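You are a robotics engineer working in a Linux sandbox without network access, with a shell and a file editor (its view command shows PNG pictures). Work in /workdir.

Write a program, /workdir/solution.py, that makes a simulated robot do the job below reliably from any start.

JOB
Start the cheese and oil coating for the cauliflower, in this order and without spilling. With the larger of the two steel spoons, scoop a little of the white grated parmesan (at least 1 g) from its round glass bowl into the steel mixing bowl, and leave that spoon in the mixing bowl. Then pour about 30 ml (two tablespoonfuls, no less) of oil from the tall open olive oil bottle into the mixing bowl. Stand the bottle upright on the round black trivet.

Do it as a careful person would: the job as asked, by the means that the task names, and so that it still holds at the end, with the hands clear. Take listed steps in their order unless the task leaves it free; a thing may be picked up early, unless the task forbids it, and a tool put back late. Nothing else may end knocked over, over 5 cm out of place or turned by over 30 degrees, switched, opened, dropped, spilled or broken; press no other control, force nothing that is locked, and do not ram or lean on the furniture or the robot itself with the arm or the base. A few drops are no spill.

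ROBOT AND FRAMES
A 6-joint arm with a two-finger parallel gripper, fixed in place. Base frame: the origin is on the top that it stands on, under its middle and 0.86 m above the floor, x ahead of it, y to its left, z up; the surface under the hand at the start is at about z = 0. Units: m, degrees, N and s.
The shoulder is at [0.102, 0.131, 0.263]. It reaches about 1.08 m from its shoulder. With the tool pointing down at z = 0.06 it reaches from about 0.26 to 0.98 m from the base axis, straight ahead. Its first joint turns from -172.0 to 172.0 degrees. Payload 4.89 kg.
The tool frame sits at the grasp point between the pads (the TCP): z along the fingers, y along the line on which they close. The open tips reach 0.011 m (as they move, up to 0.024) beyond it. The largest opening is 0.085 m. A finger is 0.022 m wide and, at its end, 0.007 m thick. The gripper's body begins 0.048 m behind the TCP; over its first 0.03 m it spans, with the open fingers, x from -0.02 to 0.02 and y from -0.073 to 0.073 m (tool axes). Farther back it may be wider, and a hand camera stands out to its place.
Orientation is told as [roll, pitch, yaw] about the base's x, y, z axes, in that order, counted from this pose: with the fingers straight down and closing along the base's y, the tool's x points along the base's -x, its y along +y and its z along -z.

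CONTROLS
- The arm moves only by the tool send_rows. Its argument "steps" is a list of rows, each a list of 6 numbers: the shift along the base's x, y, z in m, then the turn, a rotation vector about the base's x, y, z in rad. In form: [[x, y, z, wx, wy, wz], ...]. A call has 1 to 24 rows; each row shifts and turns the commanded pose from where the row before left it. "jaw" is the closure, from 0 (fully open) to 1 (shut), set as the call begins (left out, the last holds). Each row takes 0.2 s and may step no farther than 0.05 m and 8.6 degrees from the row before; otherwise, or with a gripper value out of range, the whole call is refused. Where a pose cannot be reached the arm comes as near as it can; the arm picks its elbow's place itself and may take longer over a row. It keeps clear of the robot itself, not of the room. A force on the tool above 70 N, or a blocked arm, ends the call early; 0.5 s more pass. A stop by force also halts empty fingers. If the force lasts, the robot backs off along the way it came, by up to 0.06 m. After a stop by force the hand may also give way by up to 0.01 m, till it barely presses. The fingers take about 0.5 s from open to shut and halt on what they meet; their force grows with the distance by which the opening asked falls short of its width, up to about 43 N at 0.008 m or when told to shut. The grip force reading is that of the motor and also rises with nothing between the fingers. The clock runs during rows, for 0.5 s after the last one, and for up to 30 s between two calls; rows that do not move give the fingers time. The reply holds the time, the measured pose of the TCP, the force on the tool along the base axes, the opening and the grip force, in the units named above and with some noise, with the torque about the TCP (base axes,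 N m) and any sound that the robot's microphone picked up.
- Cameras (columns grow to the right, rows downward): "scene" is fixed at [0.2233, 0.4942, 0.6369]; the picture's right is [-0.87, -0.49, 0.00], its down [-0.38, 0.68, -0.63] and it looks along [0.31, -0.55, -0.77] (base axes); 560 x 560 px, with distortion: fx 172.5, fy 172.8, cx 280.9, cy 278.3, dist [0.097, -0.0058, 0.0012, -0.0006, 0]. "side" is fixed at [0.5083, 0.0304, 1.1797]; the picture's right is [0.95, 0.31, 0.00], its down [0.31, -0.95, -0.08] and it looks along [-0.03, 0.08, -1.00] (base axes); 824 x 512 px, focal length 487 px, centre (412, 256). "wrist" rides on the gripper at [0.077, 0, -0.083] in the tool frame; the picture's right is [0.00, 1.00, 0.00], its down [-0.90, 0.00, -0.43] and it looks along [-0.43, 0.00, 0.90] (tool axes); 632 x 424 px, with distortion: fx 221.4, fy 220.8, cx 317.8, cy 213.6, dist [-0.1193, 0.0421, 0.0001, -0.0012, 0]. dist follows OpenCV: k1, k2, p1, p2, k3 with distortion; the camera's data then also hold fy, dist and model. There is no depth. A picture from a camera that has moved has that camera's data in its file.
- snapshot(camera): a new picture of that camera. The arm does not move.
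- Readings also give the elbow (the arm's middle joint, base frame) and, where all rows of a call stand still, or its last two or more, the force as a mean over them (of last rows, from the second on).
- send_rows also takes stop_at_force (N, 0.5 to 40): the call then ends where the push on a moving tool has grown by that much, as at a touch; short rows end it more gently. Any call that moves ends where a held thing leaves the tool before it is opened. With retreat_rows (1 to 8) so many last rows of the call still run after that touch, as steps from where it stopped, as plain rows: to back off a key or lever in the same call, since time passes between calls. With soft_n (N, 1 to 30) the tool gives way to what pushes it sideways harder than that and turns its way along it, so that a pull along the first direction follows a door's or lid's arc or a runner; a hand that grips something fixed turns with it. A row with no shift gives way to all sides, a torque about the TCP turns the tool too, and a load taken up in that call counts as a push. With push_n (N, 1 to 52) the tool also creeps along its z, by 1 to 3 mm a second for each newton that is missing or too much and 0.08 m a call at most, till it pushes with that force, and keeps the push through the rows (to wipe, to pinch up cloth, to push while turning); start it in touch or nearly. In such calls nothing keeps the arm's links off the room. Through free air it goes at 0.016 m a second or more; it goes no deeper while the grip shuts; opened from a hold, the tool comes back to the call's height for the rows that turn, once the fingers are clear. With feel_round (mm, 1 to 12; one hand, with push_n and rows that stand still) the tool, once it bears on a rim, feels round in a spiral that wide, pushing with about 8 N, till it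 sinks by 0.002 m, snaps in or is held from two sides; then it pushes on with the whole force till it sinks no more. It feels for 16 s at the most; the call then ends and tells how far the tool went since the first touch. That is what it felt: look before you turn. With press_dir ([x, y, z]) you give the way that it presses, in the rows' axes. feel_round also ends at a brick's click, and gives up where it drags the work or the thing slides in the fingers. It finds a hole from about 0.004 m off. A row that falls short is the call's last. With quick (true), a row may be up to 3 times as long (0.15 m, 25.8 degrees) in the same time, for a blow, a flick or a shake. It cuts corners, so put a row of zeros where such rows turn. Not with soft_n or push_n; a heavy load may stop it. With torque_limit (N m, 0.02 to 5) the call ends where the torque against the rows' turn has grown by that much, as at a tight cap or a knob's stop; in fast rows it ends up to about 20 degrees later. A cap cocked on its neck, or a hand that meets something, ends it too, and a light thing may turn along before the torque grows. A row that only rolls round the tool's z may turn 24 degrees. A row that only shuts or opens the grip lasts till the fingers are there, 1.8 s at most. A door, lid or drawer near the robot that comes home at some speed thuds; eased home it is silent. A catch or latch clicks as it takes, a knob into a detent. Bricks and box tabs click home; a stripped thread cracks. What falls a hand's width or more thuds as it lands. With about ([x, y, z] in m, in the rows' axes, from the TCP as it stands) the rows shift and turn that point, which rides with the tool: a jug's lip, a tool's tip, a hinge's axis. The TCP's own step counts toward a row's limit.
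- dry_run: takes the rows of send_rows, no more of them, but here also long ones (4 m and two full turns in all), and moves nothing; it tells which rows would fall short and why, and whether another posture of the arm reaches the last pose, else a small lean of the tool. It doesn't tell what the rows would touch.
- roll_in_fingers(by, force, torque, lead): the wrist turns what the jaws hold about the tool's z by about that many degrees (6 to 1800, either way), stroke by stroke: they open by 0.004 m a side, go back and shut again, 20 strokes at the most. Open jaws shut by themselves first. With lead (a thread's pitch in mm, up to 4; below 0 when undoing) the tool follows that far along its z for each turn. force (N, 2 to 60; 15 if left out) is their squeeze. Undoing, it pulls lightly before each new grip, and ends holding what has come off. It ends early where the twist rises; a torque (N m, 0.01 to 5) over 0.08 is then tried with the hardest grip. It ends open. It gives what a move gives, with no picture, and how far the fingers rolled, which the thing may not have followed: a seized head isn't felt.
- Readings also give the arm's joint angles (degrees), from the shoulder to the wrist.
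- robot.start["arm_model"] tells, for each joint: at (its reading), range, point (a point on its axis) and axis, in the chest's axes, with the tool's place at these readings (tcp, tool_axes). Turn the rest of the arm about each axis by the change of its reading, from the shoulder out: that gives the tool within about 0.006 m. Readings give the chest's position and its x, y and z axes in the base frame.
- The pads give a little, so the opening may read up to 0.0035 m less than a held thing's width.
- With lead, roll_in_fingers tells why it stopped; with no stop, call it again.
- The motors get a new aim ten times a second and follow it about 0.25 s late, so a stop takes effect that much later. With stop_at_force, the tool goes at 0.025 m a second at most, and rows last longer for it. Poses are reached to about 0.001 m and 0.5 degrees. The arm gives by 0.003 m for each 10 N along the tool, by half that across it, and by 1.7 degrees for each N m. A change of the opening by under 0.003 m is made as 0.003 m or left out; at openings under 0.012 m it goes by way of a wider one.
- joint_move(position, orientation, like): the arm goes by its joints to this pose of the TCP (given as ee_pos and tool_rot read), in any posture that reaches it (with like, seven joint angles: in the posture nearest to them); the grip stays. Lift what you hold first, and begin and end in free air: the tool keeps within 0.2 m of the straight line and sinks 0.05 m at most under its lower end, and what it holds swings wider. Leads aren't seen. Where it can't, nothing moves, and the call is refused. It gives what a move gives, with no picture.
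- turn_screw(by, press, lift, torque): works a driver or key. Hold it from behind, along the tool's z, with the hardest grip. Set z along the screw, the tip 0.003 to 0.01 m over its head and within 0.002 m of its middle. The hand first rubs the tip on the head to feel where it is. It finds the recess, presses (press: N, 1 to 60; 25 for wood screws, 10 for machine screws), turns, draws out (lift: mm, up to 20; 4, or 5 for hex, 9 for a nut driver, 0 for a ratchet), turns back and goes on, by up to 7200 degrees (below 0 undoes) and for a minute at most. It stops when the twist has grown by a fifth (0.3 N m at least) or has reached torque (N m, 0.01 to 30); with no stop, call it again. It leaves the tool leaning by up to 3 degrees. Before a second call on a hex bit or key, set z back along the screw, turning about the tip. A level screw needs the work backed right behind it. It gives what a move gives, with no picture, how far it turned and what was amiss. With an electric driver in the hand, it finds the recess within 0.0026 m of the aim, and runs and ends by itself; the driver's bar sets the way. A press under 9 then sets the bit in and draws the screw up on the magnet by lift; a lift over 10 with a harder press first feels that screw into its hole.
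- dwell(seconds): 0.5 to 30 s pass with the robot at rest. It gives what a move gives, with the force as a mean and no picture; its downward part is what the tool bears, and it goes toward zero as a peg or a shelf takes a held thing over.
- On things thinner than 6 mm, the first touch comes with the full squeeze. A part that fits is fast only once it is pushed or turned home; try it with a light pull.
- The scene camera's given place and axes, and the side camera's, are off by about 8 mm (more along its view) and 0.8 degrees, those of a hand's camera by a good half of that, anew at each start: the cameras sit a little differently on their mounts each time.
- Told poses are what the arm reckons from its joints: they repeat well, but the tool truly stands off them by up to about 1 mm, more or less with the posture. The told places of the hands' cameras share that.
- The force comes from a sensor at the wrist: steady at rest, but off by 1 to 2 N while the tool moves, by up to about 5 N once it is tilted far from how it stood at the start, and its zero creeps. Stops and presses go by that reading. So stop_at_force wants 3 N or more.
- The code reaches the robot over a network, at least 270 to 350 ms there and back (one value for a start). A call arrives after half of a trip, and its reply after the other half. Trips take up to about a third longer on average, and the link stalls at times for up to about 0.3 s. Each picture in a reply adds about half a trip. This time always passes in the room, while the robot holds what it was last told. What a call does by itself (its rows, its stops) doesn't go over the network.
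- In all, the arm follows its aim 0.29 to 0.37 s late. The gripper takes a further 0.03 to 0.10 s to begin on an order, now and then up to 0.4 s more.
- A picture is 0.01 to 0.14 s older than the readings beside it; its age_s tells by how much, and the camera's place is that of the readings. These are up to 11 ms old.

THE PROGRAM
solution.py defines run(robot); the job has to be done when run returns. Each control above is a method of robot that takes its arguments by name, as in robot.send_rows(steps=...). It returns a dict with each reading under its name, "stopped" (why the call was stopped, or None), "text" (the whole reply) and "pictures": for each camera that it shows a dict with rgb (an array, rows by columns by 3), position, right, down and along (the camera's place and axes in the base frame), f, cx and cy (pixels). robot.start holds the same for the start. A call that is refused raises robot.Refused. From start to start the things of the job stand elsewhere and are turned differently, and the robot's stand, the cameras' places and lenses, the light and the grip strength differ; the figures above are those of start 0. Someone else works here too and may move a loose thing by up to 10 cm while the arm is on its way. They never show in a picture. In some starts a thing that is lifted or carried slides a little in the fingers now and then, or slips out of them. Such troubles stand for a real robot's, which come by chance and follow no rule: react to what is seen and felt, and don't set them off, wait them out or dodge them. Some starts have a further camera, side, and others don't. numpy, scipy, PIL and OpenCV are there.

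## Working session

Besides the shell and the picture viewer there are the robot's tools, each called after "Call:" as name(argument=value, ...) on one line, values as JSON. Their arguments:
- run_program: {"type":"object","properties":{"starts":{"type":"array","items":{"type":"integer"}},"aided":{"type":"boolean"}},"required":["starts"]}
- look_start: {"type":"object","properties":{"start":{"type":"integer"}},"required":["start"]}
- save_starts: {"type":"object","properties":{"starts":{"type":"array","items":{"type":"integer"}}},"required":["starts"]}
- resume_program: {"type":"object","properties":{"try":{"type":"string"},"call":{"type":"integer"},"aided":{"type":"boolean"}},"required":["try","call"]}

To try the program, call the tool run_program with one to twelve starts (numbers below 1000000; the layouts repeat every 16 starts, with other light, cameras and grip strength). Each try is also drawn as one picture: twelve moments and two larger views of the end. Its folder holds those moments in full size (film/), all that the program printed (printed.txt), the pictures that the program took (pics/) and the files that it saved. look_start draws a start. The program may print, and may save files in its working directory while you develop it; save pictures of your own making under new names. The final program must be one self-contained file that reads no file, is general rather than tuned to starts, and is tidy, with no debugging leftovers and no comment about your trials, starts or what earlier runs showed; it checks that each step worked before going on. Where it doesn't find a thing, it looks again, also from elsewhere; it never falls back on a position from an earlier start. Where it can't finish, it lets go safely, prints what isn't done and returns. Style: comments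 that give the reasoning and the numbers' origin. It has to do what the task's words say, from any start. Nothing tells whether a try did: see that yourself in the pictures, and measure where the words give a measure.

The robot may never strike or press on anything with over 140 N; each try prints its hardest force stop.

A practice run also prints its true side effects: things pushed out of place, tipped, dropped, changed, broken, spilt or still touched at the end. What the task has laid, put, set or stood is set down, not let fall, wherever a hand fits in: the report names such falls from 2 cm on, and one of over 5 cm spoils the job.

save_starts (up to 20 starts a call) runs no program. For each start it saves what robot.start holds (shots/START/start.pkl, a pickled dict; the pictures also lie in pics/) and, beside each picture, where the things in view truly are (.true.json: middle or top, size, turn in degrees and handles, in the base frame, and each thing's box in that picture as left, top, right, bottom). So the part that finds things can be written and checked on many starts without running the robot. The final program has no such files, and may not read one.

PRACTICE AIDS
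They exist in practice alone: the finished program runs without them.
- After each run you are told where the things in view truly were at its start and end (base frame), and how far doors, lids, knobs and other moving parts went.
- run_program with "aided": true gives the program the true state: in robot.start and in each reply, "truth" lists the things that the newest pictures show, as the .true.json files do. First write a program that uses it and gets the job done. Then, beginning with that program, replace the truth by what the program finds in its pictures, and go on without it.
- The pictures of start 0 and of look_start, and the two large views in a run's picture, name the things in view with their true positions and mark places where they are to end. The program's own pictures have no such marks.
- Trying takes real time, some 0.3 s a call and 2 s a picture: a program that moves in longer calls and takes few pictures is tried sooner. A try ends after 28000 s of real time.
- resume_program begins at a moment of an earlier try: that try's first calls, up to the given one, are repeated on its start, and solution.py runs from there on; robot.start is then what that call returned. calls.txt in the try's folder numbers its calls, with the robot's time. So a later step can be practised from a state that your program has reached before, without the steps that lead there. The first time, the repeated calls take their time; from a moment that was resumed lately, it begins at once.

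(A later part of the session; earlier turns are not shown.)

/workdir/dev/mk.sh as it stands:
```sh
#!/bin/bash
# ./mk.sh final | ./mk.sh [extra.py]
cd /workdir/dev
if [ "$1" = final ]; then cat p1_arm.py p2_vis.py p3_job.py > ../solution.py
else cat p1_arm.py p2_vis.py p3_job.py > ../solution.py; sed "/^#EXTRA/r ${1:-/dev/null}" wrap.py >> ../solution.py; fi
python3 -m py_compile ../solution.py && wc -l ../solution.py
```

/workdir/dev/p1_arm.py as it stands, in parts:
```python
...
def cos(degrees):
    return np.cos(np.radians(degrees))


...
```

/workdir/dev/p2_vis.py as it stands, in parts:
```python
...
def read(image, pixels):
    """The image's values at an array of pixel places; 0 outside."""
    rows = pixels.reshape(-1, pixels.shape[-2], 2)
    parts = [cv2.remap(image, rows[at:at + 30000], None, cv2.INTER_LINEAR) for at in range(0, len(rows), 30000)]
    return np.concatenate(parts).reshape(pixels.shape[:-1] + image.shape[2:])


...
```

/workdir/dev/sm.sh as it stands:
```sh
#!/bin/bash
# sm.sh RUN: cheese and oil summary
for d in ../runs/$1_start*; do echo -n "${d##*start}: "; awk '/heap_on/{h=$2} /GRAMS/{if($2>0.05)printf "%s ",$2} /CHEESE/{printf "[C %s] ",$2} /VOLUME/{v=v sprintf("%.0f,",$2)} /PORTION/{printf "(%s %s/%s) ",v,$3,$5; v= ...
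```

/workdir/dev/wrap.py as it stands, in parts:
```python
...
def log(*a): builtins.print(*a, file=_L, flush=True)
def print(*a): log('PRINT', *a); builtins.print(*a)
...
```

Call:
run_program(starts=[348,349,350,351,352,353,354,355,356,357], aided=true)

```text
start 348: the program ran to its end; ended at 189 s after 102 calls; force stops 0; side effects: spilled 37 ml or g; something was spilt; picture: runs/028_start348/film.png
truly, at the start (base frame, m): spoon middle [0.68, 0.001, 0.009], turned -23.0 degrees; parmesan bowl middle [0.188, 0.353, 0.022], turned 1.0 degrees; small mixing bowl middle [0.391, -0.103, 0.039], turned 122.0 degrees; olive oil bottle middle [0.852, 0.194, 0.144], turned -104.0 degrees; trivet middle [0.66, 0.19, 0.009], turned 0.0 degrees; glass oil cup middle [0.451, 0.328, 0.022], turned 0.0 degrees; butter pat middle [0.335, 0.332, 0.016]; butter pat middle [0.311, 0.354, 0.022]; butter bowl middle [0.319, 0.33, 0.021], turned 0.0 degrees; garlic dish middle [0.587, 0.326, 0.012], turned -3.0 degrees; butter pat middle [0.307, 0.319, 0.011]; seasoning dish middle [0.468, 0.132, 0.012], turned -1.0 degrees; pepper dish middle [0.348, 0.138, 0.012], turned 0.0 degrees; oven glove middle [0.239, 0.571, 0.014], turned 2.0 degrees; potted succulent middle [0.716, 0.598, 0.071], turned 0.0 degrees; salt dish middle [0.24, 0.14, 0.012], turned -1.0 degrees
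truly, at the end (base frame, m): spoon middle [0.68, 0.001, 0.009], turned -23.0 degrees; parmesan bowl middle [0.188, 0.353, 0.022], turned 1.0 degrees; small mixing bowl middle [0.391, -0.103, 0.039], turned 122.0 degrees; olive oil bottle middle [0.855, 0.193, 0.144], turned -103.0 degrees; trivet middle [0.66, 0.19, 0.009], turned 0.0 degrees; garlic dish middle [0.587, 0.326, 0.012], turned -3.0 degrees; teaspoon middle [0.83, 0.125, 0.007], turned 4.0 degrees; whisk middle [0.965, 0.23, 0.023], turned 92.0 degrees; seasoning dish middle [0.468, 0.132, 0.012], turned -1.0 degrees; glass oil cup middle [0.451, 0.328, 0.022], turned 0.0 degrees; lid middle [0.86, -0.05, 0.01], turned 0.0 degrees; pastry brush middle [1.035, 0.22, 0.006], turned 88.0 degrees; potted succulent middle [0.716, 0.598, 0.071], turned 0.0 degrees; pepper dish middle [0.348, 0.138, 0.012], turned 0.0 degrees; baking dish middle [0.975, 0.515, 0.028], turned 3.0 degrees; wooden spoon middle [1.105, 0.22, 0.008], turned 91.0 degrees
measured 34.9
Stopped: done. Not done: cheese into the bowl, spoon left in the bowl, oil into the bowl, bottle on the trivet.

start 349: the program ran to its end; ended at 172 s after 95 calls; force stops 0; side effects: spilled 35 ml or g; something was spilt; picture: runs/028_start349/film.png
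truly, at the start (base frame, m): spoon middle [0.356, -0.52, 0.009], turned -136.0 degrees; parmesan bowl middle [0.386, 0.109, 0.022], turned -42.0 degrees; small mixing bowl middle [0.208, -0.311, 0.039], turned 166.0 degrees; olive oil bottle middle [0.751, -0.423, 0.144], turned -43.0 degrees; trivet middle [0.521, -0.364, 0.009], turned 49.0 degrees; seasoning dish middle [0.424, -0.238, 0.012], turned -46.0 degrees; pepper dish middle [0.344, -0.149, 0.012], turned -45.0 degrees; glass oil cup middle [0.551, -0.087, 0.022], turned -45.0 degrees
truly, at the end (base frame, m): spoon middle [0.356, -0.52, 0.009], turned -136.0 degrees; parmesan bowl middle [0.386, 0.109, 0.022], turned -42.0 degrees; small mixing bowl middle [0.208, -0.311, 0.039], turned 166.0 degrees; olive oil bottle middle [0.754, -0.426, 0.144], turned -45.0 degrees; trivet middle [0.521, -0.364, 0.009], turned 49.0 degrees; garlic dish middle [0.645, -0.184, 0.012], turned -48.0 degrees; teaspoon middle [0.675, -0.499, 0.007], turned -41.0 degrees; seasoning dish middle [0.424, -0.238, 0.012], turned -46.0 degrees; glass oil cup middle [0.551, -0.087, 0.022], turned -45.0 degrees; whisk middle [0.845, -0.52, 0.023], turned 47.0 degrees; lid middle [0.573, -0.643, 0.01], turned -45.0 degrees; potted succulent middle [0.929, -0.083, 0.071], turned -45.0 degrees; pastry brush middle [0.887, -0.576, 0.006], turned 43.0 degrees; pepper dish middle [0.344, -0.149, 0.012], turned -45.0 degrees; butter pat middle [0.472, -0.002, 0.016]; butter bowl middle [0.459, 0.008, 0.021], turned -45.0 degrees
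truly, parts that move: dial turns from 0 (shut) to 355 (open) degrees: 0 at the start, 0 to 0 on the way, 0 at the end
measured 34.1
Stopped: done. Not done: cheese into the bowl, spoon left in the bowl, oil into the bowl, bottle on the trivet.

start 350: the program ran to its end; ended at 171 s after 99 calls; force stops 0; side effects: spilled 34 ml or g; something was spilt; picture: runs/028_start350/film.png
truly, at the start (base frame, m): spoon middle [0.687, -0.581, 0.009], turned 139.0 degrees; parmesan bowl middle [0.695, -0.073, 0.022], turned -45.0 degrees; small mixing bowl middle [0.458, -0.516, 0.039], turned -142.0 degrees; olive oil bottle middle [0.719, -0.798, 0.144], turned 115.0 degrees; trivet middle [0.919, -0.509, 0.009], turned -45.0 degrees
truly, at the end (base frame, m): spoon middle [0.687, -0.581, 0.009], turned 139.0 degrees; parmesan bowl middle [0.695, -0.073, 0.022], turned -45.0 degrees; small mixing bowl middle [0.458, -0.516, 0.039], turned -142.0 degrees; olive oil bottle middle [0.719, -0.796, 0.144], turned 123.0 degrees; trivet middle [0.919, -0.509, 0.009], turned -45.0 degrees; seasoning dish middle [0.743, -0.415, 0.012], turned -46.0 degrees; lid middle [0.891, -0.82, 0.01], turned -45.0 degrees; pepper dish middle [0.662, -0.326, 0.012], turned -45.0 degrees; teaspoon middle [0.993, -0.675, 0.007], turned -41.0 degrees
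measured 34.1
Stopped: done. Not done: cheese into the bowl, spoon left in the bowl, oil into the bowl, bottle on the trivet.

start 351: the program ran to its end; ended at 200 s after 110 calls; force stops 0; side effects: spilled 37 ml or g; something was spilt; picture: runs/028_start351/film.png
truly, at the start (base frame, m): spoon middle [0.603, 0.026, 0.009], turned 27.0 degrees; parmesan bowl middle [0.193, 0.34, 0.022], turned 0.0 degrees; small mixing bowl middle [0.386, -0.054, 0.039], turned -1.0 degrees; olive oil bottle middle [0.863, 0.039, 0.144], turned 17.0 degrees; trivet middle [0.66, 0.19, 0.009], turned 0.0 degrees; butter pat middle [0.311, 0.354, 0.022]; glass oil cup middle [0.451, 0.328, 0.022], turned 0.0 degrees; butter pat middle [0.335, 0.332, 0.016]; butter bowl middle [0.319, 0.33, 0.021], turned 0.0 degrees; butter pat middle [0.307, 0.319, 0.011]; garlic dish middle [0.587, 0.326, 0.012], turned -3.0 degrees
truly, at the end (base frame, m): spoon middle [0.603, 0.026, 0.009], turned 27.0 degrees; parmesan bowl middle [0.193, 0.34, 0.022], turned 0.0 degrees; small mixing bowl middle [0.386, -0.054, 0.039], turned -1.0 degrees; olive oil bottle middle [0.863, 0.041, 0.144], turned 16.0 degrees; trivet middle [0.66, 0.19, 0.009], turned 0.0 degrees; lid middle [0.86, -0.05, 0.01], turned 0.0 degrees; teaspoon middle [0.83, 0.125, 0.007], turned 4.0 degrees; seasoning dish middle [0.468, 0.132, 0.012], turned -1.0 degrees; whisk middle [0.965, 0.23, 0.023], turned 92.0 degrees; garlic dish middle [0.587, 0.326, 0.012], turned -3.0 degrees; pastry brush middle [1.035, 0.22, 0.006], turned 88.0 degrees; pepper dish middle [0.348, 0.138, 0.012], turned 0.0 degrees
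measured 37.2
Stopped: done. Not done: cheese into the bowl, spoon left in the bowl, oil into the bowl, bottle on the trivet.

start 352: the program ran to its end; ended at 177 s after 102 calls; force stops 0; side effects: spilled 35 ml or g; something was spilt; picture: runs/028_start352/film.png
truly, at the start (base frame, m): spoon middle [0.63, -0.067, 0.009], turned -167.0 degrees; parmesan bowl middle [0.193, 0.34, 0.022], turned 0.0 degrees; small mixing bowl middle [0.411, -0.087, 0.039], turned -88.0 degrees; olive oil bottle middle [0.868, -0.128, 0.144], turned -15.0 degrees; trivet middle [0.65, 0.171, 0.009], turned -89.0 degrees; butter pat middle [0.311, 0.354, 0.022]; butter bowl middle [0.319, 0.33, 0.021], turned 0.0 degrees; butter pat middle [0.335, 0.332, 0.016]; butter pat middle [0.307, 0.319, 0.011]; glass oil cup middle [0.451, 0.328, 0.022], turned 0.0 degrees; pepper dish middle [0.348, 0.138, 0.012], turned 0.0 degrees; salt dish middle [0.24, 0.14, 0.012], turned -1.0 degrees; cauliflower middle [0.045, 0.326, 0.052], turned 0.0 degrees
truly, at the end (base frame, m): spoon middle [0.63, -0.067, 0.009], turned -167.0 degrees; parmesan bowl middle [0.193, 0.34, 0.022], turned 0.0 degrees; small mixing bowl middle [0.411, -0.087, 0.039], turned -88.0 degrees; olive oil bottle middle [0.867, -0.127, 0.144], turned -15.0 degrees; trivet middle [0.65, 0.171, 0.009], turned -89.0 degrees; lid middle [0.86, -0.05, 0.01], turned 0.0 degrees; teaspoon middle [0.83, 0.125, 0.007], turned 4.0 degrees; seasoning dish middle [0.468, 0.132, 0.012], turned -1.0 degrees; whisk middle [0.965, 0.23, 0.023], turned 92.0 degrees
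measured 35.3
Stopped: done. Not done: cheese into the bowl, spoon left in the bowl, oil into the bowl, bottle on the trivet.

start 353: the program ran to its end; ended at 190 s after 103 calls; force stops 0; side effects: spilled 38 ml or g; something was spilt; picture: runs/028_start353/film.png
truly, at the start (base frame, m): spoon middle [0.376, -0.484, 0.009], turned -54.0 degrees; parmesan bowl middle [0.377, 0.103, 0.022], turned -45.0 degrees; small mixing bowl middle [0.21, -0.305, 0.039], turned -33.0 degrees; olive oil bottle middle [0.659, -0.671, 0.144], turned -125.0 degrees; trivet middle [0.533, -0.329, 0.009], turned -46.0 degrees; garlic dish middle [0.645, -0.184, 0.012], turned -47.0 degrees; seasoning dish middle [0.424, -0.238, 0.012], turned -46.0 degrees; glass oil cup middle [0.551, -0.086, 0.022], turned -45.0 degrees; pepper dish middle [0.344, -0.149, 0.012], turned -45.0 degrees; butter pat middle [0.472, -0.002, 0.016]; teaspoon middle [0.675, -0.498, 0.007], turned -41.0 degrees; butter bowl middle [0.459, 0.008, 0.021], turned -45.0 degrees
truly, at the end (base frame, m): spoon middle [0.376, -0.484, 0.009], turned -54.0 degrees; parmesan bowl middle [0.377, 0.103, 0.022], turned -45.0 degrees; small mixing bowl middle [0.21, -0.305, 0.039], turned -33.0 degrees; olive oil bottle middle [0.659, -0.67, 0.144], turned -125.0 degrees; trivet middle [0.533, -0.329, 0.009], turned -46.0 degrees; lid middle [0.573, -0.643, 0.01], turned -45.0 degrees; teaspoon middle [0.675, -0.498, 0.007], turned -41.0 degrees; whisk middle [0.845, -0.519, 0.023], turned 47.0 degrees; pastry brush middle [0.888, -0.576, 0.006], turned 43.0 degrees; seasoning dish middle [0.424, -0.238, 0.012], turned -46.0 degrees; wooden spoon middle [0.937, -0.625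, 0.008], turned 46.0 degrees
truly, parts that move: dial turns from 0 (shut) to 355 (open) degrees: 0 at the start, 0 to 0 on the way, 0 at the end
measured 36.9
Stopped: done. Not done: cheese into the bowl, spoon left in the bowl, oil into the bowl, bottle on the trivet.

start 354: the program ran to its end; ended at 186 s after 103 calls; force stops 0; side effects: spilled 33 ml or g; something was spilt; picture: runs/028_start354/film.png
truly, at the start (base frame, m): spoon middle [0.544, -0.626, 0.009], turned -9.0 degrees; parmesan bowl middle [0.624, -0.003, 0.022], turned -45.0 degrees; small mixing bowl middle [0.457, -0.372, 0.039], turned 106.0 degrees; olive oil bottle middle [0.781, -0.69, 0.144], turned 121.0 degrees; trivet middle [0.779, -0.429, 0.009], turned 46.0 degrees
truly, at the end (base frame, m): spoon middle [0.544, -0.626, 0.009], turned -9.0 degrees; parmesan bowl middle [0.624, -0.003, 0.022], turned -45.0 degrees; small mixing bowl middle [0.457, -0.372, 0.039], turned 106.0 degrees; olive oil bottle middle [0.779, -0.687, 0.144], turned 120.0 degrees; trivet middle [0.779, -0.429, 0.009], turned 46.0 degrees; lid middle [0.821, -0.749, 0.01], turned -45.0 degrees; seasoning dish middle [0.672, -0.344, 0.012], turned -46.0 degrees; teaspoon middle [0.923, -0.604, 0.007], turned -41.0 degrees; pepper dish middle [0.591, -0.255, 0.012], turned -45.0 degrees; garlic dish middle [0.893, -0.29, 0.012], turned -47.0 degrees; whisk middle [1.093, -0.625, 0.023], turned 47.0 degrees; glass oil cup middle [0.799, -0.192, 0.022], turned -45.0 degrees
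measured 34.8
Stopped: done. Not done: cheese into the bowl, spoon left in the bowl, oil into the bowl, bottle on the trivet.

start 355: the program ran to its end; ended at 183 s after 102 calls; force stops 0; side effects: spilled 37 ml or g; something was spilt; picture: runs/028_start355/film.png
truly, at the start (base frame, m): spoon middle [0.908, -0.067, 0.009], turned -124.0 degrees; parmesan bowl middle [0.493, 0.39, 0.022], turned 0.0 degrees; small mixing bowl middle [0.658, -0.027, 0.039], turned -74.0 degrees; olive oil bottle middle [1.06, 0.032, 0.144], turned 116.0 degrees; trivet middle [0.916, 0.211, 0.009], turned -99.0 degrees; butter pat middle [0.611, 0.404, 0.022]; butter bowl middle [0.619, 0.38, 0.021], turned 0.0 degrees; butter pat middle [0.607, 0.369, 0.011]; butter pat middle [0.635, 0.382, 0.016]; cauliflower middle [0.345, 0.376, 0.052], turned 0.0 degrees; salt dish middle [0.54, 0.19, 0.012], turned -1.0 degrees; pepper dish middle [0.648, 0.188, 0.012], turned 0.0 degrees; glass oil cup middle [0.751, 0.378, 0.022], turned 0.0 degrees; oven glove middle [0.539, 0.621, 0.014], turned 2.0 degrees; seasoning dish middle [0.768, 0.182, 0.012], turned -1.0 degrees
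truly, at the end (base frame, m): spoon middle [0.908, -0.067, 0.009], turned -124.0 degrees; parmesan bowl middle [0.493, 0.39, 0.022], turned 0.0 degrees; small mixing bowl middle [0.658, -0.027, 0.039], turned -74.0 degrees; olive oil bottle middle [1.059, 0.033, 0.144], turned 116.0 degrees; trivet middle [0.916, 0.211, 0.009], turned -99.0 degrees; lid middle [1.16, 0.0, 0.01], turned 0.0 degrees; seasoning dish middle [0.768, 0.182, 0.012], turned -1.0 degrees; teaspoon middle [1.13, 0.175, 0.007], turned 4.0 degrees; pepper dish middle [0.648, 0.188, 0.012], turned 0.0 degrees; garlic dish middle [0.887, 0.376, 0.012], turned -3.0 degrees
measured 38.2
Stopped: done. Not done: cheese into the bowl, spoon left in the bowl, oil into the bowl, bottle on the trivet.

start 356: the program ran to its end; ended at 185 s after 104 calls; force stops 0; side effects: spilled 38 ml or g; something was spilt; picture: runs/028_start356/film.png
truly, at the start (base frame, m): spoon middle [0.585, -0.069, 0.009], turned 131.0 degrees; parmesan bowl middle [0.193, 0.34, 0.022], turned 0.0 degrees; small mixing bowl middle [0.368, -0.121, 0.039], turned 150.0 degrees; olive oil bottle middle [0.847, 0.051, 0.144], turned -124.0 degrees; trivet middle [0.66, 0.19, 0.009], turned 0.0 degrees; seasoning dish middle [0.468, 0.132, 0.012], turned -1.0 degrees; pepper dish middle [0.348, 0.138, 0.012], turned 0.0 degrees; glass oil cup middle [0.451, 0.328, 0.022], turned 0.0 degrees; salt dish middle [0.24, 0.14, 0.012], turned -1.0 degrees
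truly, at the end (base frame, m): spoon middle [0.585, -0.069, 0.009], turned 131.0 degrees; parmesan bowl middle [0.193, 0.34, 0.022], turned 0.0 degrees; small mixing bowl middle [0.368, -0.121, 0.039], turned 150.0 degrees; olive oil bottle middle [0.846, 0.053, 0.144], turned -123.0 degrees; trivet middle [0.66, 0.19, 0.009], turned 0.0 degrees; teaspoon middle [0.83, 0.125, 0.007], turned 4.0 degrees; lid middle [0.86, -0.05, 0.01], turned 0.0 degrees; garlic dish middle [0.587, 0.326, 0.012], turned -3.0 degrees; whisk middle [0.965, 0.23, 0.023], turned 92.0 degrees; seasoning dish middle [0.468, 0.132, 0.012], turned -1.0 degrees; pastry brush middle [1.035, 0.22, 0.006], turned 88.0 degrees; glass oil cup middle [0.451, 0.328, 0.022], turned 0.0 degrees; pepper dish middle [0.348, 0.138, 0.012], turned 0.0 degrees; wooden spoon middle [1.105, 0.22, 0.008], turned 91.0 degrees
measured 36.7
Stopped: done. Not done: cheese into the bowl, spoon left in the bowl, oil into the bowl, bottle on the trivet.

start 357: the program ran to its end; ended at 189 s after 102 calls; force stops 0; side effects: spilled 36 ml or g; something was spilt; picture: runs/028_start357/film.png
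truly, at the start (base frame, m): spoon middle [0.684, -0.072, 0.009], turned -80.0 degrees; parmesan bowl middle [0.193, 0.34, 0.022], turned 0.0 degrees; small mixing bowl middle [0.384, -0.039, 0.039], turned 8.0 degrees; olive oil bottle middle [0.853, 0.034, 0.144], turned 14.0 degrees; trivet middle [0.66, 0.19, 0.009], turned 0.0 degrees; seasoning dish middle [0.468, 0.132, 0.012], turned -1.0 degrees; pepper dish middle [0.348, 0.138, 0.012], turned 0.0 degrees; glass oil cup middle [0.451, 0.328, 0.022], turned 0.0 degrees
truly, at the end (base frame, m): spoon middle [0.684, -0.072, 0.009], turned -80.0 degrees; parmesan bowl middle [0.193, 0.34, 0.022], turned 0.0 degrees; small mixing bowl middle [0.384, -0.039, 0.039], turned 8.0 degrees; olive oil bottle middle [0.856, 0.035, 0.144], turned 12.0 degrees; trivet middle [0.66, 0.19, 0.009], turned 0.0 degrees; lid middle [0.86, -0.05, 0.01], turned 0.0 degrees; teaspoon middle [0.83, 0.125, 0.007], turned 4.0 degrees; seasoning dish middle [0.468, 0.132, 0.012], turned -1.0 degrees; whisk middle [0.965, 0.23, 0.023], turned 92.0 degrees; garlic dish middle [0.587, 0.326, 0.012], turned -3.0 degrees; pepper dish middle [0.348, 0.138, 0.012], turned 0.0 degrees; pastry brush middle [1.035, 0.22, 0.006], turned 88.0 degrees; glass oil cup middle [0.451, 0.328, 0.022], turned 0.0 degrees
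measured 35.7
Stopped: done. Not done: cheese into the bowl, spoon left in the bowl, oil into the bowl, bottle on the trivet.
```

```bash
cd /workdir/dev; ./sm.sh 028; grep -h held_bottle ../runs/028_start*/log.txt | sed 's/.*held_bottle//; s/\[[^]]*\] err/err/; s/yaw.*//' | tr -s ' ' | tr '\n' ';'; grep -h track_bottle ../runs/028_start*/log.txt | awk '{print $2}' | sort | uniq -c | tr -s ' ' | tr '\n' ';'
```

```text
348: (310,314,312,309,309,308,290,290,289, 19.1/20.0) (276,277,278, 12.5/13.4) (273,274,275, 3.3/4.0) ! ! => 34.9
349: (418,417,418,417,418,415,393,395,392, 23.8/20.0) (383,385,381, 10.3/9.9) ! ! => 34.1
350: (328,331,330,336,330,330,311,305,305, 25.0/20.0) (300,296,295, 9.0/9.0) ! ! => 34.1
351: (390,390,389,388,387,391,377,376,382, 10.5/20.0) (358,358,362, 19.2/19.8) (355,354,358, 3.4/5.4) (351,350,355, 4.0/4.0) ! ! => 37.2
352: (390,392,391,391,388,392,373,370,375, 17.7/20.0) (359,356,360, 14.3/14.4) (356,352,357, 3.2/4.0) ! ! => 35.3
353: (370,372,371,368,371,368,344,347,343, 24.2/20.0) (335,337,334, 9.7/9.6) (332,334,329, 3.0/4.0) ! ! => 36.9
354: (338,338,341,340,340,341,319,321,321, 20.5/20.0) (308,310,309, 11.3/12.4) (305,306,307, 3.0/4.0) ! ! => 34.8
355: (362,360,364,361,361,364,335,337,340, 24.3/20.0) (326,328,330, 9.5/9.5) (322,323,326, 4.4/4.0) ! ! => 38.2
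356: (437,442,440,425,430,427, 12.5/20.0) (410,417,412, 14.8/18.4) (403,409,407, 5.8/7.3) (400,406,403, 3.6/4.0) ! ! => 36.7
357: (342,340,340,337,337,338,318,320,320, 18.6/20.0) (303,306,307, 13.0/13.8) (298,302,303, 4.1/4.0) ! ! => 35.7
 0.39 err=[-1 -2 -1] ; 0.42 err=[-1 -2 0] ; 0.45 err=[-2 -1 1] ; 0.47 err=[-1 -3 -1] ; 0.46 err=[-2 -1 0] ; 0.47 err=[-2 -1 -1] ; 0.51 err=[-1 -1 -1] ; 0.49 err=[-2 -1 -1] ; 0.44 err=[-2 0 -1] ; 0.46 err=[-1 0 -1] ; 0.48 err=[-2 0 1] ; 0.52 err=[-2 -1 0] ; 0.37 err=[ 0 -2 -1] ; 0.39 err=[-1 -2 -1] ; 0.38 err=[ 0 -2 1] ; 0.37 err=[ 0 -2 0] ; 0.39 err=[-1 0 0] ; 0.37 err=[ 0 -1 1] ; 0.43 err=[ 0 -1 -1] ; 0.41 err=[ 0 -1 1] ; 0.50 err=[-1 0 0] ; 0.52 err=[-1 -1 -1] ; 0.48 err=[ 0 -1 -1] ; 0.51 err=[ 0 -1 1] ; 0.41 err=[-1 1 0] ; 0.44 err=[-1 1 1] ; 0.50 err=[-2 0 -1] ; 0.39 err=[-1 0 0] ; 0.45 err=[ 1 -1 -1] ; 0.44 err=[ 0 -2 -2] ; 0.53 err=[ 0 0 -1] ; 0.45 err=[ 0 -1 -1] ; 0.44 err=[-2 1 1] ; 0.45 err=[-3 1 0] ; 0.38 err=[-1 1 2] ; 0.43 err=[-1 -2 0] ; 0.42 err=[-2 -2 -1] ; 0.43 err=[-1 -2 -1] ; 0.40 err=[-2 0 1] ; 0.41 err=[ 0 -2 -1] ; 1 0.85; 2 0.86; 3 0.87; 1 0.89; 2 0.90; 1 0.92; 1 0.93; 2 0.94; 2 0.95; 7 0.96; 14 0.97; 14 0.98; 26 0.99; 70 1.00; 1 1.01;
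```

```bash
cd /workdir/dev; cat > scan.py <<'EOF'
import sys,re,glob
import numpy as np
TH={'find mixing bowl':.38,'find parmesan':.2,'find trivet':.3,'find bottle':.62,'find_bottle':.62,'fit_bottle':.27,'held_bottle':0,'held_spoon':0,'spoon_in_space':.22,'fit_spoon':.176,'leaning_spoon':.34,'fit_rim':.25,'find_cauliflower':.5,'track_bottle':0}
for f in sorted(glob.glob('/workdir/runs/%s_start*/log.txt'%sys.argv[1])):
    out=[];n=0;surveyed=False
    for l in open(f):
        m=re.match(r'#(\d+) (\S+)',l)
        if m: n=m[1]
        if 'lying_spoons' in l or 'find_bottle' in l: surveyed=True
        m=re.match(r'    ([a-z_ ]+?) (-?\d\.\d\d) \[.*?\] err=\[(.*?)\] yaw (\S+)/(\S+) pitch,roll (\S+),(\S+)/(\S+)',l)
        if m and m[1] in TH:
            k,s=m[1],float(m[2]); e=np.array(m[3].split(),float)
            lim=7 if surveyed else 15
            if k=='find_cauliflower': lim=40
            if k=='leaning_spoon': lim=14
            tilt=np.degrees(np.arccos(np.cos(np.radians(float(m[6])))*np.cos(np.radians(float(m[7])))))
            dt=abs(tilt-float(m[8])) if m[8]!='None' and 'spoon' in k+'' or 'bottle' in k and m[8]!='None' else 0
            good=np.abs(e).max()<=lim
            if s>=TH[k] and (not good or dt>10): out.append('%s:%s %.2f %s dt%.0f'%(n,k,s,e.astype(int).tolist(),dt))
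            if good and s<TH[k]*1.15 and k!='find_cauliflower': out.append('%s:%s LOW %.2f'%(n,k,s))
            if good and ((k=='held_spoon' and s<.28) or (k=='held_bottle' and s<.31) or (k=='track_bottle' and s<.85)): out.append('%s:%s LOW %.2f'%(n,k,s))
        if 'PRINT' in l: out.append('%s:"%s"'%(n,l[6:].strip().replace('Trying again: ','')))
        if 'stopped' in l and 'set_down' not in l: out.append('%s:STOP %s'%(n,l.split()[1]))
        if 'MOVED' in l: out.append('%s:MOVED %s'%(n,l.split()[1:3]))
        if 'REFUSED' in l or 'Traceback' in l: out.append(l[:80])
        m=re.search(r'gap=\S+ +(\S.*)$',l)
        if m and 'stopped' not in m[1]: out.append('%s:sound %s'%(n,m[1][:30]))
        m=re.search(r'F=\[(.*?)\]',l)
        if m and np.linalg.norm(np.array(m[1].split(','),float))>11: out.append('%s:F %s'%(n,m[1]))
        m=re.search(r'choose (.*) room (\S+)',l)
        if m and float(m[2])<0.0: out.append('%s:room %s %s'%(n,m[2],m[1][:20]))
    d=open(f).read().count(' DRY ')
    print(f.split('/')[-2][-3:],'dry%d'%d if d else '','; '.join(out))
EOF
python3 scan.py 027 | cut -c1-700; ./mk.sh
```

```text
336  
337 dry11 38:"the fingers shut to 0 mm, which is not the spoon"; 95:leaning_spoon 0.71 [-19, 2, 7] dt9; 143:fit_rim 0.79 [3, 8, 0] dt0; 151:fit_rim 0.79 [3, 8, 0] dt0; 159:fit_rim 0.79 [2, 8, 0] dt0
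338  136:track_bottle LOW 0.63; 138:track_bottle LOW 0.60; 140:track_bottle LOW 0.58; 142:track_bottle LOW 0.64; 148:"the bottle has slid in the fingers"
339  47:"the fingers shut to 0 mm, which is not the spoon"; 84:find mixing bowl LOW 0.38; 167:track_bottle LOW 0.75; 198:find trivet LOW 0.33
340  31:spoon_in_space 0.27 [-5, 5, -2] dt28; 35:fit_spoon 0.28 [-5, 4, -3] dt28; 39:held_spoon 0.32 [1, 3, -2] dt22; 42:STOP travel; 42:"the held thing has slipped"; 79:find mixing bowl LOW 0.40; 79:held_spoon LOW 0.27; 172:fit_bottle 0.49 [8, 2, -3] dt0
341  56:find mixing bowl LOW 0.41; 69:leaning_spoon 0.64 [-4, -5, 16] dt5; 103:find mixing bowl 0.46 [-9, 0, 0] dt0; 114:fit_rim 0.72 [-8, 3, 0] dt0; 122:fit_rim 0.71 [-8, 3, 0] dt0; 130:fit_rim 0.71 [-8, 3, 0] dt0
342 dry18 71:leaning_spoon 0.68 [-10, -9, 10] dt11; 112:"no pose of the arm has room for the next move"
343  107:find mixing bowl LOW 0.42; 165:find trivet 0.37 [-6, 9, 0] dt0
344  26:MOVED ['small', 'mixing']; 28:MOVED ['small', 'mixing']; 36:MOVED ['small', 'mixing']; 138:fit_rim 0.71 [-9, 1, 0] dt0
345  95:F -4.3, 0.1, -13.5; 97:F -4.3, 0.0, -13.2; 101:F -3.7, -0.6, -13.8; 102:F -4.0, -2.4, -14.2; 103:find mixing bowl 0.42 [-3, 8, 0] dt0; 106:F -3.6, -1.4, -14.4; 107:F -4.4, -1.9, -14.2; 109:F -4.5, -2.0, -15.0; 111:F -4.0, -2.1, -14.4; 113:F -4.1, -2.4, -14.5; 115:F -4.3, -2.2, -14.9; 117:F -4.4, -1.7, -15.3; 119:F -4.0, -2.1, -15.1; 121:F -4.5, -2.1, -15.3; 122:F -4.64, -2.15, -15.43; 123:F -3.8, -1.9, -15.3; 125:F -4.3, -2.8, -14.4; 127:F -4.6, -2.8, -14.7; 129:F -4.4, -2.0, -14.8; 130:F -4.32, -2.13, -14.95; 131:F -4.2, -2.0, -14.1; 133:F -4.4, -2.3, -14.6; 135:F -4.1, -2.5, -14.6; 137:F -4.5, -2.1, -15.2; 138:F -4.4, -2.48, -15.11; 139:F -4.2, -2.6, -14.5; 141:F -4.2, -2.3, -14.6;
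346  37:"the fingers shut to 0 mm, which is not the spoon"; 73:held_spoon LOW 0.25; 179:find trivet 0.39 [-4, 11, 0] dt0
347  107:find mixing bowl 0.42 [-1, 8, 0] dt0; 124:fit_rim 0.73 [-3, 8, 0] dt0; 132:track_bottle LOW 0.74; 132:fit_rim 0.72 [-3, 8, 0] dt0; 136:track_bottle LOW 0.68; 146:track_bottle LOW 0.74; 148:track_bottle LOW 0.71; 150:track_bottle LOW 0.75; 169:find trivet LOW 0.32
1909 ../solution.py
```

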